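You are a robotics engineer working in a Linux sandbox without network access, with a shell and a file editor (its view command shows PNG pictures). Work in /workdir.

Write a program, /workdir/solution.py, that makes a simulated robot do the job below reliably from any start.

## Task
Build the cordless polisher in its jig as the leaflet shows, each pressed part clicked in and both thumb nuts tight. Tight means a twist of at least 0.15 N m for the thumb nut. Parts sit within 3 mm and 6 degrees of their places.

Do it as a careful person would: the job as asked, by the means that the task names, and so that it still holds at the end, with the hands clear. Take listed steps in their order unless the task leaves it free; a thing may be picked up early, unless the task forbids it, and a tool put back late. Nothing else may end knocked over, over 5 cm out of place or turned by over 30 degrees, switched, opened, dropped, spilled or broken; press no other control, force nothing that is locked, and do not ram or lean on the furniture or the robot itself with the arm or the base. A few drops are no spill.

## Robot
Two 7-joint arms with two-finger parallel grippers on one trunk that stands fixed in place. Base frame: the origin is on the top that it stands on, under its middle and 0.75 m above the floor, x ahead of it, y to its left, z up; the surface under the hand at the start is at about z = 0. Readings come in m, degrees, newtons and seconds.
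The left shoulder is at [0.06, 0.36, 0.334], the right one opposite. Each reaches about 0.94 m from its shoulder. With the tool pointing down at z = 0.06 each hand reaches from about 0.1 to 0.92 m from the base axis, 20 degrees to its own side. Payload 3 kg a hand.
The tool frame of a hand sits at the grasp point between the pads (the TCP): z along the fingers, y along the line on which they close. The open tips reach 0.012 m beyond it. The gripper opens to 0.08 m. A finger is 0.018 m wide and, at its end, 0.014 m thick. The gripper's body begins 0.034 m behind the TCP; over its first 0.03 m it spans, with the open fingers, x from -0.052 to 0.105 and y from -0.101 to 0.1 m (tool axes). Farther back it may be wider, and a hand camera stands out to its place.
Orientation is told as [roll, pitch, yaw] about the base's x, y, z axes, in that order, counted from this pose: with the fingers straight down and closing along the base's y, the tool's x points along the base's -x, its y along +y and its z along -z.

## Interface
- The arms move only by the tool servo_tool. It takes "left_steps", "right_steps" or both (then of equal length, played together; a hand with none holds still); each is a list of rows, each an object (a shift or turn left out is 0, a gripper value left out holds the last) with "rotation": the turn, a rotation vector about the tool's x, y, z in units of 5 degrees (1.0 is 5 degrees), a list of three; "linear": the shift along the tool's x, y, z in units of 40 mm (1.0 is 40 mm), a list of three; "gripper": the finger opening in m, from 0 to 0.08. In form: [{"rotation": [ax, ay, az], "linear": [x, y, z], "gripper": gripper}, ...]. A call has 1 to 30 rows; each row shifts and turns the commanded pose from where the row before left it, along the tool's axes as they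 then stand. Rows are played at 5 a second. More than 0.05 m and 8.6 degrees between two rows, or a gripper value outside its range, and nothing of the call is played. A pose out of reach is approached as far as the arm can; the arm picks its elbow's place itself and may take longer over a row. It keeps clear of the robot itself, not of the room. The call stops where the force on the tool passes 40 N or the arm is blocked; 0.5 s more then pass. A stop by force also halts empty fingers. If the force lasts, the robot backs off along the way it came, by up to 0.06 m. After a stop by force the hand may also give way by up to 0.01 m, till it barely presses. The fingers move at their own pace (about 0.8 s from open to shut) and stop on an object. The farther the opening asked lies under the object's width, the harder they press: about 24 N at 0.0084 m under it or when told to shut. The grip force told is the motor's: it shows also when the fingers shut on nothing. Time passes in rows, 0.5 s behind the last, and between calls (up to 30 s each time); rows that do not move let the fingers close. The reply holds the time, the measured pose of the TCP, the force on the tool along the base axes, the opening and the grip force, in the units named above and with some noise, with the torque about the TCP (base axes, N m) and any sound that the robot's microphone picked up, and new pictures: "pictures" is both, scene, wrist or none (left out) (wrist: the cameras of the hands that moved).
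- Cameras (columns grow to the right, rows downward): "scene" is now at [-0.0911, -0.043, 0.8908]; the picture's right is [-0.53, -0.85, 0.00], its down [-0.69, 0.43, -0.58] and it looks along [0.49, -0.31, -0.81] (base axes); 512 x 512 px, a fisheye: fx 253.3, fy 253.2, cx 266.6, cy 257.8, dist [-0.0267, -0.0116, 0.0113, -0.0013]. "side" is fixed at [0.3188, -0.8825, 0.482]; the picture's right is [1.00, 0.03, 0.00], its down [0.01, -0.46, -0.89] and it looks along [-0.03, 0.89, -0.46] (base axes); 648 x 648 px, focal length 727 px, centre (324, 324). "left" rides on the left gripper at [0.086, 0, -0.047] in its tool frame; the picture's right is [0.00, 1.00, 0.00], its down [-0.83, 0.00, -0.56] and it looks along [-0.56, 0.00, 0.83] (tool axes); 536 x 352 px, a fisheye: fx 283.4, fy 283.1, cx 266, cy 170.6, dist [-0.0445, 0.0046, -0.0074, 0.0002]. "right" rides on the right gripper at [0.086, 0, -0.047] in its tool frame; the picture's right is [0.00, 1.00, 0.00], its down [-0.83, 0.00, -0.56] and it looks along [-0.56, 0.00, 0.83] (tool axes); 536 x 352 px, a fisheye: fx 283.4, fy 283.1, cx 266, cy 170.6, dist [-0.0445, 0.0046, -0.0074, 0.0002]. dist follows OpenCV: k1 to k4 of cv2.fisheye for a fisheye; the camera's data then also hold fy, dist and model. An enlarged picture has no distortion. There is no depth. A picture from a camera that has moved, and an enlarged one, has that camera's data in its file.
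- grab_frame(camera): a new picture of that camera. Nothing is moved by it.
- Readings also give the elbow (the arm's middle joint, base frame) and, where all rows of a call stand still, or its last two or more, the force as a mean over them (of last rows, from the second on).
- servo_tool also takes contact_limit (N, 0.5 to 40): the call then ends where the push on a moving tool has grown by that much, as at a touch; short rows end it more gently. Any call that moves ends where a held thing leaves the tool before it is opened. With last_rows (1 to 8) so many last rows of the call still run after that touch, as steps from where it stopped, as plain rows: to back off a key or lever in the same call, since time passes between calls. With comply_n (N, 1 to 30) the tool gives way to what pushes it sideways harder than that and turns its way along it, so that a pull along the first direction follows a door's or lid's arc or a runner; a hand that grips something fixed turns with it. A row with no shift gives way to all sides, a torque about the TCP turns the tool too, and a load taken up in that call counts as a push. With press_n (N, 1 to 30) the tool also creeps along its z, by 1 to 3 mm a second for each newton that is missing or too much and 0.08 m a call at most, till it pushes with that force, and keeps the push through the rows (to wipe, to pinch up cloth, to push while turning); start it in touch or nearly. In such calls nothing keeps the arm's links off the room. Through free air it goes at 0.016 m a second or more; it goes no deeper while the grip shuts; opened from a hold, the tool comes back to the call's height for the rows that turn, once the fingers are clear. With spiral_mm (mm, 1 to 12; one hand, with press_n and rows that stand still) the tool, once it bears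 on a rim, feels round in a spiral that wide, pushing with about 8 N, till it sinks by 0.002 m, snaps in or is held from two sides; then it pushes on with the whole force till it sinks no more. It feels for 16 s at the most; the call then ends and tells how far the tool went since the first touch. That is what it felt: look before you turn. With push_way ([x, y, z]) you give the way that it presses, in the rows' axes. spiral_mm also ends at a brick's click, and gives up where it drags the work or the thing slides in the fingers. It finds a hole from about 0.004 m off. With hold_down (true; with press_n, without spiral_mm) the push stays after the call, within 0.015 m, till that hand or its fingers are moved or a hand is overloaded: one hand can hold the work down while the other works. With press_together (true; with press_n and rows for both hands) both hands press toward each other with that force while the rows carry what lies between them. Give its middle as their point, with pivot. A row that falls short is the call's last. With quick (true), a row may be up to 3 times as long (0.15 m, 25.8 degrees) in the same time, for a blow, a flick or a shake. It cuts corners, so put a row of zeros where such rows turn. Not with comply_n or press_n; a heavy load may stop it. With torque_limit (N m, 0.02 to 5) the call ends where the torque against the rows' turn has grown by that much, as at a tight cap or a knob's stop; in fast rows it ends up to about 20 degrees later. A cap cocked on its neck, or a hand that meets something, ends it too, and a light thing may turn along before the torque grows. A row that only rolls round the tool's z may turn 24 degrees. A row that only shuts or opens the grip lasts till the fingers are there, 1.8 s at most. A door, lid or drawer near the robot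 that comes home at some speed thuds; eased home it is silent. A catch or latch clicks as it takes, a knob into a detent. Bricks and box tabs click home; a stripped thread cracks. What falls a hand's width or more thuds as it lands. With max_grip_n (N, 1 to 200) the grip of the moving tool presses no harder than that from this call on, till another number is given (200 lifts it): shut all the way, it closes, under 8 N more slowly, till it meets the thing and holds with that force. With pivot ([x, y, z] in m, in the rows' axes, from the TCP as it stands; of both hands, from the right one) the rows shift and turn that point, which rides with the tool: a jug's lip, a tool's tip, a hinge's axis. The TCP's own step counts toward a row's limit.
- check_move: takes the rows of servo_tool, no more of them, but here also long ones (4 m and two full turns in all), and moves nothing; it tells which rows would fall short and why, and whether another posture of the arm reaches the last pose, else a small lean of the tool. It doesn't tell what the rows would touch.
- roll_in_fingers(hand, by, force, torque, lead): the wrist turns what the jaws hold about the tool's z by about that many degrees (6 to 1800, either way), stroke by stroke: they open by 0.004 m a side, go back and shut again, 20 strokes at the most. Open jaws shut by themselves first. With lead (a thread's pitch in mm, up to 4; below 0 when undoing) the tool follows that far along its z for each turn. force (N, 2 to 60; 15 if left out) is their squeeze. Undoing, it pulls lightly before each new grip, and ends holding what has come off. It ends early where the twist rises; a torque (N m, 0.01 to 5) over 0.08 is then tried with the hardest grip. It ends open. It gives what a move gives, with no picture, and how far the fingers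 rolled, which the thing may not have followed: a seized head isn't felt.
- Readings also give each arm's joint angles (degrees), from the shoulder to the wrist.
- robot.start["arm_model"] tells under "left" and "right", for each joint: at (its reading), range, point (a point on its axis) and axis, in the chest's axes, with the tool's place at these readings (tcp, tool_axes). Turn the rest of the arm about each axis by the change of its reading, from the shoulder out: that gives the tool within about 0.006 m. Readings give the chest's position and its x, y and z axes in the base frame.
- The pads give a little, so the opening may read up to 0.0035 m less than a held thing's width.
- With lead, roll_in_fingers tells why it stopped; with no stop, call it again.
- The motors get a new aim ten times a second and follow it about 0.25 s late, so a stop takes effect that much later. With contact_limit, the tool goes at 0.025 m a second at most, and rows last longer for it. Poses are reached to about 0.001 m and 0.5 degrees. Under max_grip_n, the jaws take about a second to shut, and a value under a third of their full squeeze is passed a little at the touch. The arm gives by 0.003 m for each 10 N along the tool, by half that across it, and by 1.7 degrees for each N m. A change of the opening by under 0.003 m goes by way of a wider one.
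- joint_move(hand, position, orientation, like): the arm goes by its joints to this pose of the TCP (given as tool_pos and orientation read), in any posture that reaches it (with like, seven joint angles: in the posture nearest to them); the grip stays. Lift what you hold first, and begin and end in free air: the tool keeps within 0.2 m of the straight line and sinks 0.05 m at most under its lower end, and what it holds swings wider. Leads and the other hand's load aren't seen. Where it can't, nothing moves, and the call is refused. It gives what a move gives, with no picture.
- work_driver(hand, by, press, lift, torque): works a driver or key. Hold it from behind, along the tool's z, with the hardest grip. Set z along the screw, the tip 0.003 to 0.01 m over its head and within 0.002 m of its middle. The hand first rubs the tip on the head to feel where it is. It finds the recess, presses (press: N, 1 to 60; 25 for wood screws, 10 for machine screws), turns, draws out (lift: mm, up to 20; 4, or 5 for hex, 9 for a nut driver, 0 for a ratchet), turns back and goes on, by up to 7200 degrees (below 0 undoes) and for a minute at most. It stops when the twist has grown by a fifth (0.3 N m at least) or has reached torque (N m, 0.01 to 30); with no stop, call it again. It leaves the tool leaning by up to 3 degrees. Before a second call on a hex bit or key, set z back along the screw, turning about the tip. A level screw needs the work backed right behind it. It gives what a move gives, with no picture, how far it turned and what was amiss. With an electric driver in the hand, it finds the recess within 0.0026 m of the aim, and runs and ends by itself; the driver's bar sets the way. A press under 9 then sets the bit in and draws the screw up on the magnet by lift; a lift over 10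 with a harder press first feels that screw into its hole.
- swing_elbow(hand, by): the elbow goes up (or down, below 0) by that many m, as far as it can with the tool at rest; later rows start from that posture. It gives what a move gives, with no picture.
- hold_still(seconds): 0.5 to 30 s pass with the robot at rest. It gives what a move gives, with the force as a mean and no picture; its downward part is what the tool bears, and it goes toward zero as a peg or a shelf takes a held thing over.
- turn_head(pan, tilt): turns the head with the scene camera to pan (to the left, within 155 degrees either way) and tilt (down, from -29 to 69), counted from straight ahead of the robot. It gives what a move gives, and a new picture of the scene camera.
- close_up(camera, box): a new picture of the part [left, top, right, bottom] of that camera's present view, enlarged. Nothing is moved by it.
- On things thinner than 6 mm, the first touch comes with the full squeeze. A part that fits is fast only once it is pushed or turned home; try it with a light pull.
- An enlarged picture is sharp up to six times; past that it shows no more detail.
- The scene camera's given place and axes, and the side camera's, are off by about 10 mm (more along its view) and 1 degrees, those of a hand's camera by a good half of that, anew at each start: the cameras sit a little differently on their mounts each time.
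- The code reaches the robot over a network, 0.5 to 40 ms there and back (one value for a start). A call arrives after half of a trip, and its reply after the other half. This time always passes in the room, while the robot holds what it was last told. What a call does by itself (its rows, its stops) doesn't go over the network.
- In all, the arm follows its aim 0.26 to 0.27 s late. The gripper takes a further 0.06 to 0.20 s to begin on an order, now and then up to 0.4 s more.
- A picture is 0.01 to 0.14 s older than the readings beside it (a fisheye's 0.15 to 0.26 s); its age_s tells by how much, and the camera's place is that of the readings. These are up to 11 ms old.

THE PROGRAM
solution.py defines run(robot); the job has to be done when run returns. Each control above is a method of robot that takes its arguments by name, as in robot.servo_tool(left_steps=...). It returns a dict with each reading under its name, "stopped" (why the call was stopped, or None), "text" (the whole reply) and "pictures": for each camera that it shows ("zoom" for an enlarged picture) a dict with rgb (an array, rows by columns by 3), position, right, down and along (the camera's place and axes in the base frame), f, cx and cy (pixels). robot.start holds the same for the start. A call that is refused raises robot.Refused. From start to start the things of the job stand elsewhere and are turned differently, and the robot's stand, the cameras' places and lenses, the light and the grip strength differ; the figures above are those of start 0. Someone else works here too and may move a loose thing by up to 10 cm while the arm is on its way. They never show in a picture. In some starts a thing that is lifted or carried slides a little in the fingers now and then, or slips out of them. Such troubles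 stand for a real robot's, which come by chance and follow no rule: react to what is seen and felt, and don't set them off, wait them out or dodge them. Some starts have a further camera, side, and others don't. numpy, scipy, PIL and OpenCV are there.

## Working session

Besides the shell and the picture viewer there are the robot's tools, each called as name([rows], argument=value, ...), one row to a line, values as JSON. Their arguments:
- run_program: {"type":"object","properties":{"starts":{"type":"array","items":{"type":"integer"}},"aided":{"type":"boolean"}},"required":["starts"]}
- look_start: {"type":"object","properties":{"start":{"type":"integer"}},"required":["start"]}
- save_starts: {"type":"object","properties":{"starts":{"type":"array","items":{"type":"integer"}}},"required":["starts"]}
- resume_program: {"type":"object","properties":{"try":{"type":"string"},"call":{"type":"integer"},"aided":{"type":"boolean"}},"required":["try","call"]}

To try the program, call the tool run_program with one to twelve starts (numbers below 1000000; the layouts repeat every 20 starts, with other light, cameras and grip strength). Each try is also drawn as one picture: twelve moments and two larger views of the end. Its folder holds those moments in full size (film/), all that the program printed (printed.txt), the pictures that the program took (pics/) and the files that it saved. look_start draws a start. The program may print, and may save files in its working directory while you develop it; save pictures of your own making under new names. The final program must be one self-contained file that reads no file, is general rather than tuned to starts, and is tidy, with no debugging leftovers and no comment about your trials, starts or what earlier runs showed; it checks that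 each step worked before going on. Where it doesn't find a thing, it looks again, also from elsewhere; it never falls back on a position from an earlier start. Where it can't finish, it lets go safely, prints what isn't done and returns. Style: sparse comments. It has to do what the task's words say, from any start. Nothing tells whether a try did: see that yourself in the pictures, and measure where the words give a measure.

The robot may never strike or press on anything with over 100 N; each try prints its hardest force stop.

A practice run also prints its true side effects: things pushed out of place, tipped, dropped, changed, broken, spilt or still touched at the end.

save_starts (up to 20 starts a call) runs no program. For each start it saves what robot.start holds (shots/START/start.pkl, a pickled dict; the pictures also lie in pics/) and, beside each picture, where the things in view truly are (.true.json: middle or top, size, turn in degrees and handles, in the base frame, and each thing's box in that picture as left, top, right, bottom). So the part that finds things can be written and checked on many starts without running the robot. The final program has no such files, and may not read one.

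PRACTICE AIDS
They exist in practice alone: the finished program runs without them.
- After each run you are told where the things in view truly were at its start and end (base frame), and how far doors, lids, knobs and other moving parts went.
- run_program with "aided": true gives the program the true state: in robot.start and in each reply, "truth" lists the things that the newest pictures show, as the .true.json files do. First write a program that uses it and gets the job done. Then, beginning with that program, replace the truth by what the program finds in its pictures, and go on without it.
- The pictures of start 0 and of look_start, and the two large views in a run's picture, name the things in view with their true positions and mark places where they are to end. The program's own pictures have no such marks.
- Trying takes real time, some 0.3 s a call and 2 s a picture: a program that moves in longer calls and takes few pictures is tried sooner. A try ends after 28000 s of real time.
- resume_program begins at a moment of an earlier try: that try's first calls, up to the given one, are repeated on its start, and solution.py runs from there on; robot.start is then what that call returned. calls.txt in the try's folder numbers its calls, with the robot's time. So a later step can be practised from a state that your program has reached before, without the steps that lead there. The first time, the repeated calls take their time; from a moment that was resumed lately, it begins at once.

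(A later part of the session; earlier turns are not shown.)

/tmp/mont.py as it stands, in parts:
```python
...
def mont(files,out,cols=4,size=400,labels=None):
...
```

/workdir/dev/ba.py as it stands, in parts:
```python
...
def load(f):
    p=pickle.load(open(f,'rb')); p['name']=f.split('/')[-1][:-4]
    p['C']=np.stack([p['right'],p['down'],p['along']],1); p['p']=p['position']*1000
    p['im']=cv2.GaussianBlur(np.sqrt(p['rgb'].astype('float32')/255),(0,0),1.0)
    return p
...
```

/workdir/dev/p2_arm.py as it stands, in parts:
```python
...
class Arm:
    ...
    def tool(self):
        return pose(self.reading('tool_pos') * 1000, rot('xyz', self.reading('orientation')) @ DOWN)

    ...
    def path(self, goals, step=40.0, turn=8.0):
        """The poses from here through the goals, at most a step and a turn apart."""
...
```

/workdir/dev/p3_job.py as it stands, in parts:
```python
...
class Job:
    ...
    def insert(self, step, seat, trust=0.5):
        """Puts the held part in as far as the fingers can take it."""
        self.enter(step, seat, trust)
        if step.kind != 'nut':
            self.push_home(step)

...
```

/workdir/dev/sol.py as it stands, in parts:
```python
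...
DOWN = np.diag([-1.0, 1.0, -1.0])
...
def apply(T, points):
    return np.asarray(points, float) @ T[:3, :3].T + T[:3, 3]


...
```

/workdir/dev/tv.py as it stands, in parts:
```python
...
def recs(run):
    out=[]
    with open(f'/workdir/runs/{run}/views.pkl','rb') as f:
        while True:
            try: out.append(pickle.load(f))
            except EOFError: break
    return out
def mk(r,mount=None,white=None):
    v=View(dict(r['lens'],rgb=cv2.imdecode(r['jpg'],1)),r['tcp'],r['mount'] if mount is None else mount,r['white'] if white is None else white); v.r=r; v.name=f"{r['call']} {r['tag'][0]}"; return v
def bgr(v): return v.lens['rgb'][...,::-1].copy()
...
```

run_program(starts=[0,1,2,3,4,5,6,7,8,9,10,11], aided=true)

```text
start 0: the program ran to its end; ended at 71 s after 49 calls; force stops 0; side effects: polisher spindle is still touched; picture: runs/036_start0/film.png
truly, at the start (base frame, m): ball bearing middle [0.307, 0.155, 0.012], turned -90.0 degrees; spindle bush middle [0.227, 0.215, 0.012], turned -90.0 degrees; motor middle [0.227, 0.285, 0.017], turned -90.0 degrees; battery pack middle [0.302, 0.355, 0.016], turned -90.0 degrees; top shell middle [0.316, -0.327, 0.018], turned -90.0 degrees; balance ring middle [0.227, 0.355, 0.012], turned -90.0 degrees; geared spindle middle [0.232, 0.155, 0.035], turned -90.0 degrees; speed control middle [0.307, 0.215, 0.028], turned -90.0 degrees; switch middle [0.307, 0.27, 0.028], turned -90.0 degrees; thumb nut middle [0.227, -0.21, 0.012], turned -90.0 degrees; thumb nut middle [0.227, -0.265, 0.012], turned -90.0 degrees; speed wheel middle [0.209, 0.06, 0.012], turned -90.0 degrees; power button middle [0.209, -0.12, 0.012], turned -90.0 degrees; backing plate middle [0.23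, -0.345, 0.02], turned -90.0 degrees; polishing pad middle [0.23, -0.43, 0.017], turned -90.0 degrees; white helmet right vent slider middle [0.702, -0.182, 0.246], slid to -0.0 (shut 0.0, open 0.009)
truly, at the end (base frame, m): ball bearing middle [0.307, 0.155, 0.012], turned -90.0 degrees; spindle bush middle [0.227, 0.215, 0.012], turned -90.0 degrees; motor middle [0.227, 0.285, 0.017], turned -90.0 degrees; battery pack middle [0.302, 0.355, 0.016], turned -90.0 degrees; top shell middle [0.316, -0.327, 0.018], turned -90.0 degrees; balance ring middle [0.227, 0.355, 0.012], turned -90.0 degrees; geared spindle middle [0.28, 0.132, 0.163], turned -15.0 degrees; speed control middle [0.307, 0.215, 0.028], turned -90.0 degrees; switch middle [0.307, 0.27, 0.028], turned -90.0 degrees; thumb nut middle [0.227, -0.21, 0.012], turned -90.0 degrees; thumb nut middle [0.227, -0.265, 0.012], turned -90.0 degrees; speed wheel middle [0.209, 0.06, 0.012], turned -90.0 degrees; power button middle [0.209, -0.12, 0.012], turned -90.0 degrees; backing plate middle [0.23, -0.345, 0.02], turned -90.0 degrees; polishing pad middle [0.23, -0.43, 0.017], turned -90.0 degrees; polisher housing middle [0.272, -0.03, 0.03], turned -90.0 degrees
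truly, parts that move: white helmet right vent slider slides from 0 (shut) to 9 (open) mm: -0 at the start, -0 to -0 on the way, -0 at the end

start 1: the program ran to its end; ended at 73 s after 50 calls; force stops 0; side effects: polisher spindle is still touched; picture: runs/036_start1/film.png
truly, at the start (base frame, m): ball bearing middle [0.307, 0.155, 0.012], turned -90.0 degrees; spindle bush middle [0.227, 0.215, 0.012], turned -90.0 degrees; motor middle [0.227, 0.285, 0.017], turned -90.0 degrees; battery pack middle [0.302, 0.355, 0.016], turned -90.0 degrees; top shell middle [0.316, -0.327, 0.018], turned -90.0 degrees; balance ring middle [0.227, 0.355, 0.012], turned -90.0 degrees; geared spindle middle [0.232, 0.155, 0.035], turned -90.0 degrees; speed control middle [0.307, 0.215, 0.028], turned -90.0 degrees; switch middle [0.307, 0.27, 0.028], turned -90.0 degrees; thumb nut middle [0.227, -0.21, 0.012], turned -90.0 degrees; thumb nut middle [0.227, -0.265, 0.012], turned -90.0 degrees; speed wheel middle [0.209, 0.06, 0.012], turned -90.0 degrees; power button middle [0.209, -0.12, 0.012], turned -90.0 degrees; backing plate middle [0.23, -0.345, 0.02], turned -90.0 degrees; polishing pad middle [0.23, -0.43, 0.017], turned -90.0 degrees; white helmet right vent slider middle [0.702, -0.182, 0.246], slid to -0.0 (shut 0.0, open 0.009)
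truly, at the end (base frame, m): ball bearing middle [0.307, 0.155, 0.012], turned -90.0 degrees; spindle bush middle [0.227, 0.215, 0.012], turned -90.0 degrees; motor middle [0.227, 0.285, 0.017], turned -90.0 degrees; battery pack middle [0.302, 0.355, 0.016], turned -90.0 degrees; top shell middle [0.316, -0.327, 0.018], turned -90.0 degrees; balance ring middle [0.227, 0.355, 0.012], turned -90.0 degrees; geared spindle middle [0.273, 0.128, 0.165], turned -13.0 degrees; speed control middle [0.307, 0.215, 0.028], turned -90.0 degrees; switch middle [0.307, 0.27, 0.028], turned -90.0 degrees; thumb nut middle [0.227, -0.21, 0.012], turned -90.0 degrees; thumb nut middle [0.227, -0.265, 0.012], turned -90.0 degrees; speed wheel middle [0.209, 0.06, 0.012], turned -90.0 degrees; power button middle [0.209, -0.12, 0.012], turned -90.0 degrees; backing plate middle [0.23, -0.345, 0.02], turned -90.0 degrees; polishing pad middle [0.23, -0.43, 0.017], turned -90.0 degrees; polisher housing middle [0.272, -0.03, 0.03], turned -90.0 degrees
truly, parts that move: white helmet right vent slider slides from 0 (shut) to 9 (open) mm: -0 at the start, -0 to -0 on the way, -0 at the end

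start 2: the program ran to its end; ended at 71 s after 49 calls; force stops 0; side effects: polisher spindle is still touched; picture: runs/036_start2/film.png
truly, at the start (base frame, m): ball bearing middle [0.307, 0.155, 0.012], turned -90.0 degrees; spindle bush middle [0.227, 0.215, 0.012], turned -90.0 degrees; motor middle [0.227, 0.285, 0.017], turned -90.0 degrees; battery pack middle [0.302, 0.355, 0.016], turned -90.0 degrees; top shell middle [0.316, -0.327, 0.018], turned -90.0 degrees; balance ring middle [0.227, 0.355, 0.012], turned -90.0 degrees; geared spindle middle [0.232, 0.155, 0.035], turned -90.0 degrees; speed control middle [0.307, 0.215, 0.028], turned -90.0 degrees; switch middle [0.307, 0.27, 0.028], turned -90.0 degrees; thumb nut middle [0.227, -0.21, 0.012], turned -90.0 degrees; thumb nut middle [0.227, -0.265, 0.012], turned -90.0 degrees; speed wheel middle [0.209, 0.06, 0.012], turned -90.0 degrees; power button middle [0.209, -0.12, 0.012], turned -90.0 degrees; backing plate middle [0.23, -0.345, 0.02], turned -90.0 degrees; polishing pad middle [0.23, -0.43, 0.017], turned -90.0 degrees; white helmet right vent slider middle [0.702, -0.182, 0.246], slid to -0.0 (shut 0.0, open 0.009)
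truly, at the end (base frame, m): ball bearing middle [0.307, 0.155, 0.012], turned -90.0 degrees; spindle bush middle [0.227, 0.215, 0.012], turned -90.0 degrees; motor middle [0.227, 0.285, 0.017], turned -90.0 degrees; battery pack middle [0.302, 0.355, 0.016], turned -90.0 degrees; top shell middle [0.316, -0.327, 0.018], turned -90.0 degrees; balance ring middle [0.227, 0.355, 0.012], turned -90.0 degrees; geared spindle middle [0.273, 0.127, 0.167], turned -12.0 degrees; speed control middle [0.307, 0.215, 0.028], turned -90.0 degrees; switch middle [0.307, 0.27, 0.028], turned -90.0 degrees; thumb nut middle [0.227, -0.21, 0.012], turned -90.0 degrees; thumb nut middle [0.227, -0.265, 0.012], turned -90.0 degrees; speed wheel middle [0.209, 0.06, 0.012], turned -90.0 degrees; power button middle [0.209, -0.12, 0.012], turned -90.0 degrees; backing plate middle [0.23, -0.345, 0.02], turned -90.0 degrees; polishing pad middle [0.23, -0.43, 0.017], turned -90.0 degrees; polisher housing middle [0.272, -0.03, 0.03], turned -90.0 degrees
truly, parts that move: white helmet right vent slider slides from 0 (shut) to 9 (open) mm: -0 at the start, -0 to -0 on the way, -0 at the end

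start 3: the program ran to its end; ended at 70 s after 51 calls; force stops 0; side effects: polisher spindle is still touched; picture: runs/036_start3/film.png
truly, at the start (base frame, m): ball bearing middle [0.307, 0.155, 0.012], turned -90.0 degrees; spindle bush middle [0.227, 0.215, 0.012], turned -90.0 degrees; motor middle [0.227, 0.285, 0.017], turned -90.0 degrees; battery pack middle [0.302, 0.355, 0.016], turned -90.0 degrees; top shell middle [0.316, -0.327, 0.018], turned -90.0 degrees; balance ring middle [0.227, 0.355, 0.012], turned -90.0 degrees; geared spindle middle [0.232, 0.155, 0.035], turned -90.0 degrees; speed control middle [0.307, 0.215, 0.028], turned -90.0 degrees; switch middle [0.307, 0.27, 0.028], turned -90.0 degrees; thumb nut middle [0.227, -0.21, 0.012], turned -90.0 degrees; thumb nut middle [0.227, -0.265, 0.012], turned -90.0 degrees; speed wheel middle [0.209, 0.06, 0.012], turned -90.0 degrees; power button middle [0.209, -0.12, 0.012], turned -90.0 degrees; backing plate middle [0.23, -0.345, 0.02], turned -90.0 degrees; polishing pad middle [0.23, -0.43, 0.017], turned -90.0 degrees; white helmet right vent slider middle [0.702, -0.182, 0.246], slid to -0.0 (shut 0.0, open 0.009)
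truly, at the end (base frame, m): ball bearing middle [0.307, 0.155, 0.012], turned -90.0 degrees; spindle bush middle [0.227, 0.215, 0.012], turned -90.0 degrees; motor middle [0.227, 0.285, 0.017], turned -90.0 degrees; battery pack middle [0.302, 0.355, 0.016], turned -90.0 degrees; top shell middle [0.316, -0.327, 0.018], turned -90.0 degrees; balance ring middle [0.227, 0.355, 0.012], turned -90.0 degrees; geared spindle middle [0.273, 0.129, 0.169], turned -13.0 degrees; speed control middle [0.307, 0.215, 0.028], turned -90.0 degrees; switch middle [0.307, 0.27, 0.028], turned -90.0 degrees; thumb nut middle [0.227, -0.21, 0.012], turned -90.0 degrees; thumb nut middle [0.227, -0.265, 0.012], turned -90.0 degrees; speed wheel middle [0.209, 0.06, 0.012], turned -90.0 degrees; power button middle [0.209, -0.12, 0.012], turned -90.0 degrees; backing plate middle [0.23, -0.345, 0.02], turned -90.0 degrees; polishing pad middle [0.23, -0.43, 0.017], turned -90.0 degrees; polisher housing middle [0.272, -0.03, 0.03], turned -90.0 degrees
truly, parts that move: white helmet right vent slider slides from 0 (shut) to 9 (open) mm: -0 at the start, -0 to -0 on the way, -0 at the end

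start 4: the program ran to its end; ended at 74 s after 52 calls; force stops 0; side effects: polisher spindle is still touched; picture: runs/036_start4/film.png
truly, at the start (base frame, m): ball bearing middle [0.307, 0.155, 0.012], turned -90.0 degrees; spindle bush middle [0.227, 0.215, 0.012], turned -90.0 degrees; motor middle [0.227, 0.285, 0.017], turned -90.0 degrees; battery pack middle [0.302, 0.355, 0.016], turned -90.0 degrees; top shell middle [0.316, -0.327, 0.018], turned -90.0 degrees; balance ring middle [0.227, 0.355, 0.012], turned -90.0 degrees; geared spindle middle [0.232, 0.155, 0.035], turned -90.0 degrees; speed control middle [0.307, 0.215, 0.028], turned -90.0 degrees; switch middle [0.307, 0.27, 0.028], turned -90.0 degrees; thumb nut middle [0.227, -0.21, 0.012], turned -90.0 degrees; thumb nut middle [0.227, -0.265, 0.012], turned -90.0 degrees; speed wheel middle [0.209, 0.06, 0.012], turned -90.0 degrees; power button middle [0.209, -0.12, 0.012], turned -90.0 degrees; backing plate middle [0.23, -0.345, 0.02], turned -90.0 degrees; polishing pad middle [0.23, -0.43, 0.017], turned -90.0 degrees; white helmet right vent slider middle [0.702, -0.182, 0.246], slid to -0.0 (shut 0.0, open 0.009)
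truly, at the end (base frame, m): ball bearing middle [0.307, 0.155, 0.012], turned -90.0 degrees; spindle bush middle [0.227, 0.215, 0.012], turned -90.0 degrees; motor middle [0.227, 0.285, 0.017], turned -90.0 degrees; battery pack middle [0.302, 0.355, 0.016], turned -90.0 degrees; top shell middle [0.316, -0.327, 0.018], turned -90.0 degrees; balance ring middle [0.227, 0.355, 0.012], turned -90.0 degrees; geared spindle middle [0.275, 0.13, 0.164], turned -13.0 degrees; speed control middle [0.307, 0.215, 0.028], turned -90.0 degrees; switch middle [0.307, 0.27, 0.028], turned -90.0 degrees; thumb nut middle [0.227, -0.21, 0.012], turned -90.0 degrees; thumb nut middle [0.227, -0.265, 0.012], turned -90.0 degrees; speed wheel middle [0.209, 0.06, 0.012], turned -90.0 degrees; power button middle [0.209, -0.12, 0.012], turned -90.0 degrees; backing plate middle [0.23, -0.345, 0.02], turned -90.0 degrees; polishing pad middle [0.23, -0.43, 0.017], turned -90.0 degrees; polisher housing middle [0.272, -0.03, 0.03], turned -90.0 degrees
truly, parts that move: white helmet right vent slider slides from 0 (shut) to 9 (open) mm: -0 at the start, -0 to -0 on the way, -0 at the end

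start 5: the program crashed; ended at 54 s after 34 calls; force stops 0; side effects: none; picture: runs/036_start5/film.png
truly, at the start (base frame, m): ball bearing middle [0.307, 0.155, 0.012], turned -90.0 degrees; spindle bush middle [0.227, 0.215, 0.012], turned -90.0 degrees; motor middle [0.227, 0.285, 0.017], turned -90.0 degrees; battery pack middle [0.302, 0.355, 0.016], turned -90.0 degrees; top shell middle [0.316, -0.327, 0.018], turned -90.0 degrees; balance ring middle [0.227, 0.355, 0.012], turned -90.0 degrees; geared spindle middle [0.232, 0.155, 0.035], turned -90.0 degrees; speed control middle [0.307, 0.215, 0.028], turned -90.0 degrees; switch middle [0.307, 0.27, 0.028], turned -90.0 degrees; thumb nut middle [0.227, -0.21, 0.012], turned -90.0 degrees; thumb nut middle [0.227, -0.265, 0.012], turned -90.0 degrees; speed wheel middle [0.209, 0.06, 0.012], turned -90.0 degrees; power button middle [0.209, -0.12, 0.012], turned -90.0 degrees; backing plate middle [0.23, -0.345, 0.02], turned -90.0 degrees; polishing pad middle [0.23, -0.43, 0.017], turned -90.0 degrees; red helmet right vent slider middle [0.643, 0.419, 0.207], slid to -0.0 (shut 0.0, open 0.009)
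truly, at the end (base frame, m): ball bearing middle [0.307, 0.155, 0.012], turned -90.0 degrees; spindle bush middle [0.227, 0.215, 0.012], turned -90.0 degrees; motor middle [0.227, 0.285, 0.017], turned -90.0 degrees; battery pack middle [0.302, 0.355, 0.016], turned -90.0 degrees; top shell middle [0.316, -0.327, 0.018], turned -90.0 degrees; balance ring middle [0.227, 0.355, 0.012], turned -90.0 degrees; geared spindle middle [0.232, 0.155, 0.035], turned -94.0 degrees; speed control middle [0.307, 0.215, 0.028], turned -90.0 degrees; switch middle [0.307, 0.27, 0.028], turned -90.0 degrees; thumb nut middle [0.227, -0.21, 0.012], turned -90.0 degrees; thumb nut middle [0.227, -0.265, 0.012], turned -90.0 degrees; speed wheel middle [0.209, 0.06, 0.012], turned -90.0 degrees; power button middle [0.209, -0.12, 0.012], turned -90.0 degrees; backing plate middle [0.23, -0.345, 0.02], turned -90.0 degrees; polishing pad middle [0.23, -0.43, 0.017], turned -90.0 degrees; polisher housing middle [0.272, -0.03, 0.03], turned -90.0 degrees
truly, parts that move: red helmet right vent slider slides from 0 (shut) to 9 (open) mm: -0 at the start, -0 to -0 on the way, -0 at the end; white helmet right vent slider slides from 0 (shut) to 9 (open) mm: -0 at the start, -0 to -0 on the way, -0 at the end
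Traceback (most recent call last):
  File "solution.py", line 1909, in run
    arm.move(hand_pose(at, yaw), step=20, rest=2); tru(job, 'lifted')
    ~~~~~~~~^^^^^^^^^^^^^^^^^^^^^^^^^^^^^^^^^^^^^
  File "solution.py", line 800, in move
    self.play(rows + [{}] * rest)
    ~~~~~~~~~^^^^^^^^^^^^^^^^^^^^
  File "solution.py", line 784, in play
    raise Trouble(stopped)
<run_path>.Trouble: stopped in row 2 (right hand): the held thing left the tool; the commanded pose is now the measured one

start 6: the program ran to its end; ended at 114 s after 77 calls; force stops 0; side effects: none; picture: runs/036_start6/film.png
truly, at the start (base frame, m): ball bearing middle [0.307, 0.155, 0.012], turned -90.0 degrees; spindle bush middle [0.227, 0.215, 0.012], turned -90.0 degrees; motor middle [0.227, 0.285, 0.017], turned -90.0 degrees; battery pack middle [0.302, 0.355, 0.016], turned -90.0 degrees; top shell middle [0.316, -0.327, 0.018], turned -90.0 degrees; balance ring middle [0.227, 0.355, 0.012], turned -90.0 degrees; geared spindle middle [0.232, 0.155, 0.035], turned -90.0 degrees; speed control middle [0.307, 0.215, 0.028], turned -90.0 degrees; switch middle [0.307, 0.27, 0.028], turned -90.0 degrees; thumb nut middle [0.227, -0.21, 0.012], turned -90.0 degrees; thumb nut middle [0.227, -0.265, 0.012], turned -90.0 degrees; speed wheel middle [0.209, 0.06, 0.012], turned -90.0 degrees; power button middle [0.209, -0.12, 0.012], turned -90.0 degrees; backing plate middle [0.23, -0.345, 0.02], turned -90.0 degrees; polishing pad middle [0.23, -0.43, 0.017], turned -90.0 degrees; white helmet right vent slider middle [0.702, -0.182, 0.246], slid to -0.0 (shut 0.0, open 0.009)
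truly, at the end (base frame, m): ball bearing middle [0.272, 0.08, 0.016], turned 42.0 degrees; spindle bush middle [0.227, 0.215, 0.012], turned -90.0 degrees; motor middle [0.227, 0.285, 0.017], turned -90.0 degrees; battery pack middle [0.302, 0.355, 0.016], turned -90.0 degrees; top shell middle [0.316, -0.327, 0.018], turned -90.0 degrees; balance ring middle [0.227, 0.355, 0.012], turned -90.0 degrees; geared spindle middle [0.3, 0.133, 0.021], turned -25.0 degrees; speed control middle [0.307, 0.215, 0.028], turned -90.0 degrees; switch middle [0.307, 0.27, 0.028], turned -90.0 degrees; thumb nut middle [0.227, -0.21, 0.012], turned -90.0 degrees; thumb nut middle [0.227, -0.265, 0.012], turned -90.0 degrees; speed wheel middle [0.209, 0.06, 0.012], turned -90.0 degrees; power button middle [0.209, -0.12, 0.012], turned -90.0 degrees; backing plate middle [0.23, -0.345, 0.02], turned -90.0 degrees; polishing pad middle [0.23, -0.43, 0.017], turned -90.0 degrees; chin strap ring middle [0.451, 0.095, 0.005], turned -90.0 degrees
truly, parts that move: white helmet right vent slider slides from 0 (shut) to 9 (open) mm: -0 at the start, -0 to -0 on the way, -0 at the end

start 7: the program crashed; ended at 56 s after 32 calls; force stops 0; side effects: polisher bearing is still touched; picture: runs/036_start7/film.png
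truly, at the start (base frame, m): ball bearing middle [0.307, 0.155, 0.012], turned -90.0 degrees; spindle bush middle [0.227, 0.215, 0.012], turned -90.0 degrees; motor middle [0.227, 0.285, 0.017], turned -90.0 degrees; battery pack middle [0.302, 0.355, 0.016], turned -90.0 degrees; top shell middle [0.316, -0.327, 0.018], turned -90.0 degrees; balance ring middle [0.227, 0.355, 0.012], turned -90.0 degrees; geared spindle middle [0.232, 0.155, 0.035], turned -90.0 degrees; speed control middle [0.307, 0.215, 0.028], turned -90.0 degrees; switch middle [0.307, 0.27, 0.028], turned -90.0 degrees; thumb nut middle [0.227, -0.21, 0.012], turned -90.0 degrees; thumb nut middle [0.227, -0.265, 0.012], turned -90.0 degrees; speed wheel middle [0.209, 0.06, 0.012], turned -90.0 degrees; power button middle [0.209, -0.12, 0.012], turned -90.0 degrees; backing plate middle [0.23, -0.345, 0.02], turned -90.0 degrees; polishing pad middle [0.23, -0.43, 0.017], turned -90.0 degrees; white helmet right vent slider middle [0.702, -0.182, 0.246], slid to -0.0 (shut 0.0, open 0.009)
truly, at the end (base frame, m): ball bearing middle [0.324, 0.13, 0.011], turned -84.0 degrees; spindle bush middle [0.227, 0.215, 0.012], turned -90.0 degrees; motor middle [0.227, 0.285, 0.017], turned -90.0 degrees; battery pack middle [0.302, 0.355, 0.016], turned -90.0 degrees; top shell middle [0.316, -0.327, 0.018], turned -90.0 degrees; balance ring middle [0.227, 0.355, 0.012], turned -90.0 degrees; geared spindle middle [0.232, 0.155, 0.035], turned -90.0 degrees; speed control middle [0.307, 0.215, 0.028], turned -90.0 degrees; switch middle [0.307, 0.27, 0.028], turned -90.0 degrees; thumb nut middle [0.227, -0.21, 0.012], turned -90.0 degrees; thumb nut middle [0.227, -0.265, 0.012], turned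 -90.0 degrees; speed wheel middle [0.209, 0.06, 0.012], turned -90.0 degrees; power button middle [0.209, -0.12, 0.012], turned -90.0 degrees; backing plate middle [0.23, -0.345, 0.02], turned -90.0 degrees; polishing pad middle [0.23, -0.43, 0.017], turned -90.0 degrees; chin strap ring middle [0.451, 0.095, 0.005], turned -90.0 degrees
truly, parts that move: white helmet right vent slider slides from 0 (shut) to 9 (open) mm: -0 at the start, -0 to -0 on the way, -0 at the end
Traceback (most recent call last):
  File "solution.py", line 1918, in run
    job.build(STEPS[0])
    ~~~~~~~~~^^^^^^^^^^
  File "solution.py", line 1735, in build
    self.pick(step)
    ~~~~~~~~~^^^^^^
  File "solution.py", line 1440, in pick
    raise Trouble(f'the fingers met something on their way to the {step.name}')
<run_path>.Trouble: the fingers met something on their way to the ball bearing

start 8: the program ran to its end; ended at 117 s after 74 calls; force stops 0; side effects: none; picture: runs/036_start8/film.png
truly, at the start (base frame, m): ball bearing middle [0.307, 0.155, 0.012], turned -90.0 degrees; spindle bush middle [0.227, 0.215, 0.012], turned -90.0 degrees; motor middle [0.227, 0.285, 0.017], turned -90.0 degrees; battery pack middle [0.302, 0.355, 0.016], turned -90.0 degrees; top shell middle [0.316, -0.327, 0.018], turned -90.0 degrees; balance ring middle [0.227, 0.355, 0.012], turned -90.0 degrees; geared spindle middle [0.232, 0.155, 0.035], turned -90.0 degrees; speed control middle [0.307, 0.215, 0.028], turned -90.0 degrees; switch middle [0.307, 0.27, 0.028], turned -90.0 degrees; thumb nut middle [0.227, -0.21, 0.012], turned -90.0 degrees; thumb nut middle [0.227, -0.265, 0.012], turned -90.0 degrees; speed wheel middle [0.209, 0.06, 0.012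], turned -90.0 degrees; power button middle [0.209, -0.12, 0.012], turned -90.0 degrees; backing plate middle [0.23, -0.345, 0.02], turned -90.0 degrees; polishing pad middle [0.23, -0.43, 0.017], turned -90.0 degrees; white helmet right vent slider middle [0.702, -0.182, 0.246], slid to -0.0 (shut 0.0, open 0.009)
truly, at the end (base frame, m): ball bearing middle [0.271, 0.08, 0.016], turned 43.0 degrees; spindle bush middle [0.227, 0.215, 0.012], turned -90.0 degrees; motor middle [0.227, 0.285, 0.017], turned -90.0 degrees; battery pack middle [0.302, 0.355, 0.016], turned -90.0 degrees; top shell middle [0.316, -0.327, 0.018], turned -90.0 degrees; balance ring middle [0.227, 0.355, 0.012], turned -90.0 degrees; geared spindle middle [0.309, 0.152, 0.035], turned 21.0 degrees; speed control middle [0.307, 0.215, 0.028], turned -90.0 degrees; switch middle [0.307, 0.27, 0.028], turned -90.0 degrees; thumb nut middle [0.227, -0.21, 0.012], turned -90.0 degrees; thumb nut middle [0.227, -0.265, 0.012], turned -90.0 degrees; speed wheel middle [0.209, 0.06, 0.012], turned -90.0 degrees; power button middle [0.209, -0.12, 0.012], turned -90.0 degrees; backing plate middle [0.23, -0.345, 0.02], turned -90.0 degrees; polishing pad middle [0.23, -0.43, 0.017], turned -90.0 degrees; chin strap ring middle [0.451, 0.095, 0.005], turned -90.0 degrees
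truly, parts that move: white helmet right vent slider slides from 0 (shut) to 9 (open) mm: -0 at the start, -0 to -0 on the way, -0 at the end

start 9: the program ran to its end; ended at 108 s after 73 calls; force stops 0; side effects: none; picture: runs/036_start9/film.png
truly, at the start (base frame, m): ball bearing middle [0.307, 0.155, 0.012], turned -90.0 degrees; spindle bush middle [0.227, 0.215, 0.012], turned -90.0 degrees; motor middle [0.227, 0.285, 0.017], turned -90.0 degrees; battery pack middle [0.302, 0.355, 0.016], turned -90.0 degrees; top shell middle [0.316, -0.327, 0.018], turned -90.0 degrees; balance ring middle [0.227, 0.355, 0.012], turned -90.0 degrees; geared spindle middle [0.232, 0.155, 0.035], turned -90.0 degrees; speed control middle [0.307, 0.215, 0.028], turned -90.0 degrees; switch middle [0.307, 0.27, 0.028], turned -90.0 degrees; thumb nut middle [0.227, -0.21, 0.012], turned -90.0 degrees; thumb nut middle [0.227, -0.265, 0.012], turned -90.0 degrees; speed wheel middle [0.209, 0.06, 0.012], turned -90.0 degrees; power button middle [0.209, -0.12, 0.012], turned -90.0 degrees; backing plate middle [0.23, -0.345, 0.02], turned -90.0 degrees; polishing pad middle [0.23, -0.43, 0.017], turned -90.0 degrees; white helmet right vent slider middle [0.702, -0.182, 0.246], slid to -0.0 (shut 0.0, open 0.009)
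truly, at the end (base frame, m): ball bearing middle [0.272, 0.08, 0.016], turned 45.0 degrees; spindle bush middle [0.227, 0.215, 0.012], turned -90.0 degrees; motor middle [0.227, 0.285, 0.017], turned -90.0 degrees; battery pack middle [0.302, 0.355, 0.016], turned -90.0 degrees; top shell middle [0.316, -0.327, 0.018], turned -90.0 degrees; balance ring middle [0.227, 0.355, 0.012], turned -90.0 degrees; geared spindle middle [0.295, 0.134, 0.021], turned -29.0 degrees; speed control middle [0.307, 0.215, 0.028], turned -90.0 degrees; switch middle [0.307, 0.27, 0.028], turned -90.0 degrees; thumb nut middle [0.227, -0.21, 0.012], turned -90.0 degrees; thumb nut middle [0.227, -0.265, 0.012], turned -90.0 degrees; speed wheel middle [0.209, 0.06, 0.012], turned -90.0 degrees; power button middle [0.209, -0.12, 0.012], turned -90.0 degrees; backing plate middle [0.23, -0.345, 0.02], turned -90.0 degrees; polishing pad middle [0.23, -0.43, 0.017], turned -90.0 degrees; chin strap ring middle [0.451, 0.095, 0.005], turned -90.0 degrees
truly, parts that move: white helmet right vent slider slides from 0 (shut) to 9 (open) mm: -0 at the start, -0 to -0 on the way, -0 at the end

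start 10: the program ran to its end; ended at 106 s after 70 calls; force stops 0; side effects: none; picture: runs/036_start10/film.png
truly, at the start (base frame, m): ball bearing middle [0.307, 0.155, 0.012], turned -90.0 degrees; spindle bush middle [0.227, 0.215, 0.012], turned -90.0 degrees; motor middle [0.227, 0.285, 0.017], turned -90.0 degrees; battery pack middle [0.302, 0.355, 0.016], turned -90.0 degrees; top shell middle [0.316, -0.327, 0.018], turned -90.0 degrees; balance ring middle [0.227, 0.355, 0.012], turned -90.0 degrees; geared spindle middle [0.232, 0.155, 0.035], turned -90.0 degrees; speed control middle [0.307, 0.215, 0.028], turned -90.0 degrees; switch middle [0.307, 0.27, 0.028], turned -90.0 degrees; thumb nut middle [0.227, -0.21, 0.012], turned -90.0 degrees; thumb nut middle [0.227, -0.265, 0.012], turned -90.0 degrees; speed wheel middle [0.209, 0.06, 0.012], turned -90.0 degrees; power button middle [0.209, -0.12, 0.012], turned -90.0 degrees; backing plate middle [0.23, -0.345, 0.02], turned -90.0 degrees; polishing pad middle [0.23, -0.43, 0.017], turned -90.0 degrees; red helmet right vent slider middle [0.643, 0.419, 0.207], slid to -0.0 (shut 0.0, open 0.009)
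truly, at the end (base frame, m): ball bearing middle [0.272, 0.081, 0.016], turned 43.0 degrees; spindle bush middle [0.227, 0.215, 0.012], turned -90.0 degrees; motor middle [0.227, 0.285, 0.017], turned -90.0 degrees; battery pack middle [0.302, 0.355, 0.016], turned -90.0 degrees; top shell middle [0.316, -0.327, 0.018], turned -90.0 degrees; balance ring middle [0.227, 0.355, 0.012], turned -90.0 degrees; geared spindle middle [0.31, 0.154, 0.035], turned 22.0 degrees; speed control middle [0.307, 0.215, 0.028], turned -90.0 degrees; switch middle [0.307, 0.27, 0.028], turned -90.0 degrees; thumb nut middle [0.227, -0.21, 0.012], turned -90.0 degrees; thumb nut middle [0.227, -0.265, 0.012], turned -90.0 degrees; speed wheel middle [0.209, 0.06, 0.012], turned -90.0 degrees; power button middle [0.209, -0.12, 0.012], turned -90.0 degrees; backing plate middle [0.23, -0.345, 0.02], turned -90.0 degrees; polishing pad middle [0.23, -0.43, 0.017], turned -90.0 degrees; chin strap ring middle [0.451, 0.095, 0.005], turned -90.0 degrees
truly, parts that move: red helmet right vent slider slides from 0 (shut) to 9 (open) mm: -0 at the start, -0 to -0 on the way, -0 at the end; white helmet right vent slider slides from 0 (shut) to 9 (open) mm: -0 at the start, -0 to -0 on the way, -0 at the end

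start 11: the program ran to its end; ended at 108 s after 72 calls; force stops 0; side effects: none; picture: runs/036_start11/film.png
truly, at the start (base frame, m): ball bearing middle [0.307, 0.155, 0.012], turned -90.0 degrees; spindle bush middle [0.227, 0.215, 0.012], turned -90.0 degrees; motor middle [0.227, 0.285, 0.017], turned -90.0 degrees; battery pack middle [0.302, 0.355, 0.016], turned -90.0 degrees; top shell middle [0.316, -0.327, 0.018], turned -90.0 degrees; balance ring middle [0.227, 0.355, 0.012], turned -90.0 degrees; geared spindle middle [0.232, 0.155, 0.035], turned -90.0 degrees; speed control middle [0.307, 0.215, 0.028], turned -90.0 degrees; switch middle [0.307, 0.27, 0.028], turned -90.0 degrees; thumb nut middle [0.227, -0.21, 0.012], turned -90.0 degrees; thumb nut middle [0.227, -0.265, 0.012], turned -90.0 degrees; speed wheel middle [0.209, 0.06, 0.012], turned -90.0 degrees; power button middle [0.209, -0.12, 0.012], turned -90.0 degrees; backing plate middle [0.23, -0.345, 0.02], turned -90.0 degrees; polishing pad middle [0.23, -0.43, 0.017], turned -90.0 degrees; red helmet right vent slider middle [0.643, 0.419, 0.207], slid to -0.0 (shut 0.0, open 0.009)
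truly, at the end (base frame, m): ball bearing middle [0.272, 0.081, 0.016], turned 44.0 degrees; spindle bush middle [0.227, 0.215, 0.012], turned -90.0 degrees; motor middle [0.227, 0.285, 0.017], turned -90.0 degrees; battery pack middle [0.302, 0.355, 0.016], turned -90.0 degrees; top shell middle [0.316, -0.327, 0.018], turned -90.0 degrees; balance ring middle [0.227, 0.355, 0.012], turned -90.0 degrees; geared spindle middle [0.309, 0.152, 0.035], turned 21.0 degrees; speed control middle [0.307, 0.215, 0.028], turned -90.0 degrees; switch middle [0.307, 0.27, 0.028], turned -90.0 degrees; thumb nut middle [0.227, -0.21, 0.012], turned -90.0 degrees; thumb nut middle [0.227, -0.265, 0.012], turned -90.0 degrees; speed wheel middle [0.209, 0.06, 0.012], turned -90.0 degrees; power button middle [0.209, -0.12, 0.012], turned -90.0 degrees; backing plate middle [0.23, -0.345, 0.02], turned -90.0 degrees; polishing pad middle [0.23, -0.43, 0.017], turned -90.0 degrees; chin strap ring middle [0.451, 0.095, 0.005], turned -90.0 degrees
truly, parts that move: red helmet right vent slider slides from 0 (shut) to 9 (open) mm: -0 at the start, -0 to -0 on the way, -0 at the end; white helmet visor turns from 0 (shut) to 75 (open) degrees: -0 at the start, -0 to -0 on the way, -0 at the end; white helmet right vent slider slides from 0 (shut) to 9 (open) mm: -0 at the start, -0 to -0 on the way, -0 at the end
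```

```bash
cd /workdir; for s in 0 1 2 3 4 5 6 7 8 9 10 11; do echo "#### $s"; grep -E "==|centre in|unseen|STOP|inspect|hunt" runs/036_start$s/log.txt | sed 's/  */ /g' | cut -c1-150; done
```

```text
#### 0
 38 == gravity 5 1
 46 inspect [(0.86, '[231.95 154.88 6. ] 90.00', 'TRUE-off [0.05 0.12 0. ] yaw -90.0 tilt 0')] [0.86 0.42]
 50 gripped centre in tool [ 0.09 0.3 35.8 ] z 35.0 tilt 0 lean -0 gap 6.9 23.9 [-0.1 0.4 -0.2]
 55 lifted centre in tool [-0.12 -0.38 35.6 ] z 74.0 tilt 0 lean 0 gap 6.9 23.5 [ 0. -0.3 -0.5]
 58 leaned centre in tool [-0.03 0.07 36.18] z 83.0 tilt 45 lean 45 gap 6.9 23.9 [ 1.1 0.3 -0.1]
 60 eased centre in tool [-9.12 0.54 34.02] z 79.0 tilt 24 lean 45 gap 7.7 2.7 [ 0.3 -0.7 -0.6]
 61 lean centre in tool [-12.19 0.38 33.37] z 80.0 tilt 27 lean 55 gap 7.7 2.1 [-0.9 -0.8 -0.8]
 64 lean centre in tool [-11.07 0.44 33.84] z 75.0 tilt 25 lean 0 gap 7.7 2.8 [0.3 0.6 0. ]
 66 lean centre in tool [ 6.39 -0.4 36.17] z 74.0 tilt 17 lean -30 gap 7.7 1.9 [ 0.6 0.1 -0.7]
 68 lean centre in tool [ 5.95 -0.31 36.18] z 73.0 tilt 12 lean -0 gap 7.7 2.5 [ 0.1 0. -0.3]
 70 firm centre in tool [ 6.08 -0.37 35.88] z 73.0 tilt 12 lean -0 gap 7.0 23.6 [ 0.6 -0.3 -0.7]
#### 1
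 40 == gravity 5 2
 46 inspect [(0.87, '[231.71 154.95 5.9 ] 90.00', 'TRUE-off [0.29 0.05 0.1 ] yaw -90.0 tilt 0')] [0.87 0.45]
 52 gripped centre in tool [ 0.13 -1.18 35.3 ] z 35.0 tilt 1 lean -0 gap 6.6 27.8 [-0.6 -1. 0.3]
 56 lifted centre in tool [ 0.41 -0.56 35.01] z 75.0 tilt 1 lean 0 gap 6.6 27.9 [-0.6 0. 0.8]
 59 leaned centre in tool [ 0.01 -0.26 34.9 ] z 84.0 tilt 45 lean 45 gap 6.5 28.4 [ 0. -0.2 0.2]
 61 eased centre in tool [-1.86 -0.56 35.52] z 82.0 tilt 39 lean 45 gap 7.7 3.4 [-0.4 -0.8 -0.5]
 63 lean centre in tool [-4.25 0.42 34.88] z 86.0 tilt 44 lean 55 gap 7.7 3.9 [-0.4 -0.1 -0.1]
 65 lean centre in tool [-4.84 0.09 34.39] z 74.0 tilt 13 lean 0 gap 7.7 3.5 [ 0.1 0. -1.3]
 68 lean centre in tool [-3.6 0.15 34.95] z 81.0 tilt 38 lean -30 gap 7.7 3.6 [-0.3 0.1 0. ]
 70 lean centre in tool [-2.55 0.07 34.92] z 74.0 tilt 7 lean -0 gap 7.7 3.2 [-0.1 0.2 -0.8]
 71 firm centre in tool [-2.55 0.07 34.62] z 74.0 tilt 7 lean -0 gap 6.7 28.3 [ 1. -0.4 0.2]
#### 2
 38 == gravity 8 1
 46 inspect [(0.88, '[231.54 155.44 6.2 ] 0.00', 'TRUE-off [ 0.46 -0.44 -0.2 ] yaw -90.0 tilt 0')] [0.87 0.48]
 50 gripped centre in tool [-0.17 -0.97 34.1 ] z 35.0 tilt 1 lean 0 gap 6.8 36.1 [-0.5 0.6 0.4]
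 55 lifted centre in tool [-0.31 0.12 33.7 ] z 74.0 tilt 1 lean 0 gap 6.8 36.2 [ 0. 0.1 -1. ]
 57 leaned centre in tool [ 0.1 -0.75 33.91] z 86.0 tilt 45 lean 45 gap 6.7 36.3 [ 0. -1. -1.5]
 59 eased centre in tool [-1.99 0.16 34.1 ] z 84.0 tilt 40 lean 45 gap 7.7 3.5 [-0.3 0.2 -0.6]
 61 lean centre in tool [-3.82 -0.51 33.83] z 87.0 tilt 47 lean 55 gap 7.7 3.3 [-0.5 0.6 -0.4]
 63 lean centre in tool [-4.97 0.01 33.92] z 75.0 tilt 11 lean -0 gap 7.6 3.6 [-0.2 0.9 -1.5]
 66 lean centre in tool [-3.22 -0.21 33.96] z 82.0 tilt 37 lean -30 gap 7.6 3.4 [-0.3 0.4 0.9]
 68 lean centre in tool [-3.26 -0.06 34.39] z 74.0 tilt 6 lean 0 gap 7.6 4.2 [-0.9 -0.5 0. ]
 70 firm centre in tool [-3.25 -0.06 34.09] z 74.0 tilt 6 lean 0 gap 6.8 35.9 [-0.4 -0.7 -0.7]
#### 3
 39 == gravity 8 2
 42 inspect [(0.88, '[231.96 155.27 6.1 ] 90.00', 'TRUE-off [ 0.04 -0.27 -0.1 ] yaw -90.0 tilt 0')] [0.88 0.49]
 49 gripped centre in tool [ 1.97 0.37 33.8 ] z 35.0 tilt 1 lean 0 gap 7.2 23.8 [ 0.2 -0.2 0.1]
 54 lifted centre in tool [ 1.27 0.5 33.59] z 75.0 tilt 1 lean -0 gap 7.2 24.2 [-0.1 0.7 0.4]
 56 leaned centre in tool [ 1.97 0.22 33.35] z 87.0 tilt 45 lean 45 gap 7.2 24.0 [ 0.2 -0.5 -0.8]
 58 eased centre in tool [-0.87 0.41 33.27] z 86.0 tilt 39 lean 45 gap 7.9 4.4 [0. 0.1 0.3]
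 60 lean centre in tool [-2.51 -0.01 33.53] z 88.0 tilt 45 lean 55 gap 7.9 3.9 [ 1.3 0.1 -0.7]
 63 lean centre in tool [-4.04 0.23 33.71] z 75.0 tilt 13 lean -0 gap 7.9 4.1 [ 0. -0.4 -0.3]
 65 lean centre in tool [-3. 0.37 33.9 ] z 82.0 tilt 40 lean -30 gap 7.9 3.9 [ 0.8 0.3 -0.1]
 67 lean centre in tool [-2.01 0.37 33.7 ] z 74.0 tilt 9 lean -0 gap 7.9 3.2 [-1. 0.1 -0.7]
 68 firm centre in tool [-1.97 0.28 33.4 ] z 74.0 tilt 9 lean -0 gap 7.2 23.6 [ 0.9 0.3 -0.1]
#### 4
 40 == gravity 5 4
 46 inspect [(0.87, '[231.86 155.15 5.8 ] 90.00', 'TRUE-off [ 0.14 -0.15 0.2 ] yaw -90.0 tilt 0')] [0.87 0.43]
 52 gripped centre in tool [-0.35 0.11 35.7 ] z 35.0 tilt 0 lean 0 gap 6.7 27.7 [ 0.2 0.1 -0.3]
 57 lifted centre in tool [-0.46 -0.42 35.6 ] z 73.0 tilt 0 lean 0 gap 6.7 27.5 [-0.1 -0.3 -0.1]
 60 leaned centre in tool [ 0.07 0.14 36.22] z 82.0 tilt 44 lean 45 gap 6.7 27.8 [ 0.8 -0.8 -0.2]
 62 eased centre in tool [-7.94 -0.02 35.19] z 77.0 tilt 27 lean 45 gap 7.6 4.6 [ 0. 0.7 -0.5]
 64 lean centre in tool [-9.71 0.43 34.21] z 82.0 tilt 35 lean 55 gap 7.6 5.0 [-0.4 0.5 -0.8]
 66 lean centre in tool [-8.77 0.06 34.59] z 76.0 tilt 20 lean 0 gap 7.6 5.1 [-0.3 0.9 0. ]
 68 lean centre in tool [-1.96 0.16 35.89] z 78.0 tilt 34 lean -30 gap 7.6 4.6 [ 0.1 -0.1 -0.4]
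 71 lean centre in tool [ 0.33 -0.31 36.4 ] z 73.0 tilt 1 lean 0 gap 7.6 4.7 [ 1. 0.6 -0.2]
 72 firm centre in tool [ 0.23 -0.34 36.2 ] z 73.0 tilt 1 lean 0 gap 6.6 27.8 [ 0.1 -0.6 0.1]
#### 5
 38 == gravity 11 1
 46 inspect [(0.84, '[231.66 154.96 6.1 ] 90.00', 'TRUE-off [ 0.34 0.04 -0.1 ] yaw -90.0 tilt 0')] [0.83 0.44]
 51 gripped centre in tool [-0.62 -0.13 29.3 ] z 35.0 tilt 0 lean 0 gap 7.2 27.1 [-0.1 -0.4 -0.1]
 54 STOP servo_tool stopped in row 2 (right hand): the held thing left the tool; the commanded pose is now the measured one
#### 6
 40 == friction 200 6 25
 52 inspect [(1.0, '[307.1 155.13 5.8 ] 0.00', 'TRUE-off [-0.1 -0.13 0.65] yaw -90.0 tilt 0')] [1. 0.08]
 87 inspect [(0.87, '[231.68 154.93 5.8 ] 0.00', 'TRUE-off [0.32 0.07 0.2 ] yaw -90.0 tilt 0')] [0.86 0.43]
 100 leaned centre in tool [-0.21 -0.09 14.97] z 45.0 tilt 25 lean 25 gap 7.4 28.4 [0.4 0.7 0.1]
 102 touch centre in tool [ 0.39 -0.52 14.92] z 35.0 tilt 25 lean 25 gap 7.4 28.4 [-0.6 -0.4 0.2]
 106 dragged centre in tool [ 0.62 0.36 15.24] z 35.0 tilt 25 lean 25 gap 7.4 27.6 [-2.8 -3.3 7.9]
 109 dragged centre in tool [ 0.85 0.17 15.01] z 35.0 tilt 24 lean 25 gap 7.4 27.3 [-1.3 -0.8 4. ]
 112 released centre in tool [-54.2 2.44 71.97] z 21.0 tilt 87 lean 25 gap 22.6 0.0 [-0.1 -0.3 -0.4]
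#### 7
 39 == friction 8 4 25
 52 inspect [(1.0, '[306.7 155.14 6. ] 90.00', 'TRUE-off [ 0.3 -0.14 0.45] yaw -90.0 tilt 0')] [1. 0.1]
#### 8
 38 == friction 4 3 25
 50 inspect [(0.99, '[306.8 154.98 6. ] 90.00', 'TRUE-off [0.2 0.02 0.45] yaw -90.0 tilt 0')] [0.99 0.1 ]
 90 inspect [(0.82, '[231.95 155.25 6. ] 0.00', 'TRUE-off [ 0.05 -0.25 -0. ] yaw -90.0 tilt 0')] [0.82 0.44]
 104 leaned centre in tool [-0.13 0.33 17.63] z 44.0 tilt 25 lean 25 gap 7.5 26.9 [-0.3 0. -0.5]
 106 touch centre in tool [ 0.63 -0.44 17.66] z 35.0 tilt 25 lean 25 gap 7.5 26.9 [ 0.5 0.6 -0.5]
 110 dragged centre in tool [-3.09 0.39 15.13] z 35.0 tilt 14 lean 25 gap 7.7 4.0 [ 0.3 -0.7 0.6]
 113 dragged centre in tool [-5.77 -0.51 12.43] z 35.0 tilt 0 lean 25 gap 7.7 3.7 [ 0.3 0.2 -0.7]
 116 released centre in tool [-31.86 0.62 67.67] z 35.0 tilt 0 lean 25 gap 21.9 0.0 [ 0.1 -0.8 -0.1]
#### 9
 37 == friction 8 6 35
 51 inspect [(1.0, '[306.96 155.01 6.1 ] 0.00', 'TRUE-off [ 0.04 -0.01 0.35] yaw -90.0 tilt 0')] [1. 0.09]
 79 inspect [(0.85, '[231.48 155.17 6.1 ] 0.00', 'TRUE-off [ 0.52 -0.17 -0.1 ] yaw -90.0 tilt 0')] [0.84 0.46]
 94 leaned centre in tool [-0.17 -0.33 17.6 ] z 43.0 tilt 35 lean 35 gap 7.4 28.8 [-0.9 0.5 -0.2]
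 96 touch centre in tool [ 0.97 -0.21 17.43] z 33.0 tilt 35 lean 35 gap 7.4 29.2 [-0.2 -0.1 0. ]
 100 dragged centre in tool [ 0.28 -0.35 16.33] z 33.0 tilt 34 lean 35 gap 7.8 9.4 [-1.5 -2.2 4.2]
 103 dragged centre in tool [-2.87 -0.19 13.14] z 35.0 tilt 19 lean 35 gap 7.8 9.7 [-1.6 -1.2 7.6]
 106 released centre in tool [-66.74 -0.97 58.5 ] z 21.0 tilt 86 lean 35 gap 21.6 0.2 [-0.3 -0.4 -0.5]
#### 10
 38 == friction 4 3 35
 52 inspect [(1.0, '[306.73 155. 6. ] 0.00', 'TRUE-off [ 0.27 -0. 0.45] yaw -90.0 tilt 0')] [1. 0.08]
 80 inspect [(0.81, '[231.71 154.84 6. ] 90.00', 'TRUE-off [0.29 0.16 0. ] yaw -90.0 tilt 0')] [0.8 0.43]
 93 leaned centre in tool [ 0.05 0.28 16.92] z 42.0 tilt 35 lean 35 gap 7.3 34.5 [ 0.2 -0.1 0.4]
 95 touch centre in tool [-0.18 -0.11 16.76] z 33.0 tilt 35 lean 35 gap 7.3 33.9 [ 0.1 0.1 -0.4]
 99 dragged centre in tool [-3.96 -0.04 13.36] z 35.0 tilt 19 lean 35 gap 7.8 4.4 [-0.5 -1. 3.6]
 102 dragged centre in tool [-6.51 -0.19 10.7 ] z 35.0 tilt 2 lean 35 gap 7.8 4.2 [-0.5 -0.8 3.8]
 105 released centre in tool [-41.87 -0.34 62.49] z 35.0 tilt 0 lean 35 gap 21.8 0.1 [ 1. -0.6 0.2]
#### 11
 39 == friction 15 8 25
 51 inspect [(1.0, '[306.99 155.09 5.9 ] 0.00', 'TRUE-off [ 0.01 -0.09 0.55] yaw -90.0 tilt 0')] [1. 0.09]
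 80 inspect [(0.89, '[231.58 155.07 5.9 ] 0.00', 'TRUE-off [ 0.42 -0.07 0.1 ] yaw -90.0 tilt 0')] [0.89 0.45]
 95 leaned centre in tool [-0.51 0.04 17.19] z 45.0 tilt 25 lean 25 gap 7.3 26.2 [ 0. 0.6 -0.3]
 97 touch centre in tool [ 1.33 0.04 17.17] z 35.0 tilt 25 lean 25 gap 7.3 25.7 [-0.2 0.3 1.3]
 101 dragged centre in tool [-2.28 0.08 16.59] z 35.0 tilt 14 lean 25 gap 7.5 15.9 [-2.8 -3.2 8.1]
 104 dragged centre in tool [-4.94 -0.21 14.58] z 35.0 tilt 2 lean 25 gap 7.5 16.2 [-1. -1. 6.6]
 106 released centre in tool [-28.12 -1.88 65.77] z 35.0 tilt 0 lean 25 gap 21.7 0.0 [-0.3 -1. 0. ]
```

```bash
cd /workdir/dev; cat > /tmp/sp3.py <<'E'
import sys,glob,pickle; sys.path.insert(0,'/workdir/dev')
from tv import *
R=pickle.load(open('/workdir/dev/spholds.pkl','rb'))
R=[r for r in R if r['run'][:3] not in('021','022','036')]
for d in sorted(glob.glob('/workdir/runs/036_start*')):
    for r in recs(d.split('/')[-1]):
        if r['tag'] and r['tag'][0]=='hold2' and r['tag'][2]!='released': r['run']=d.split('/')[-1]; R.append(r)
def th(r):
    t=r['truth']
    while isinstance(t,dict): t=t.get('things') or next(iter(t.values()),None)
    t=[x for x in t or [] if x['name']=='geared spindle']
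    return t[0] if t else None
for r in R:
    v=mk(r); t=th(r)
    if t is None: r['true']=(apply(r['tag'][2],[0,0,29])[[0,2]],0.0); continue
    c=apply(np.linalg.inv(v.tool),np.array(t['centre'])*1000); lean=Rot.from_matrix(v.tool[:3,:3]@DOWN).as_euler('ZYX',degrees=True)[1]
    # in-hand pitch: the one of +-tilt that agrees with the centre's side
    opts=[s*t['tilt']-lean for s in (1,-1)]
    want=np.degrees(np.arctan2(c[0],c[2]-9*(c[2]>30)))
    r['true']=(c[[0,2]],min(opts,key=lambda p:abs(p-want)))
pickle.dump(R,open('/workdir/dev/spholds2.pkl','wb'))
print(len(R)); 
sel=[r for r in R if r['run'][:3]=='036' and abs(r['true'][1])>9][::2][:12]
mont([bgr(mk(r)) for r in sel],'/tmp/m.png',4,400,[f"{r['run'][4:]} {r['true'][0].round()} {r['true'][1]:.0f}" for r in sel])
E
python /tmp/sp3.py
```

```text
130
```

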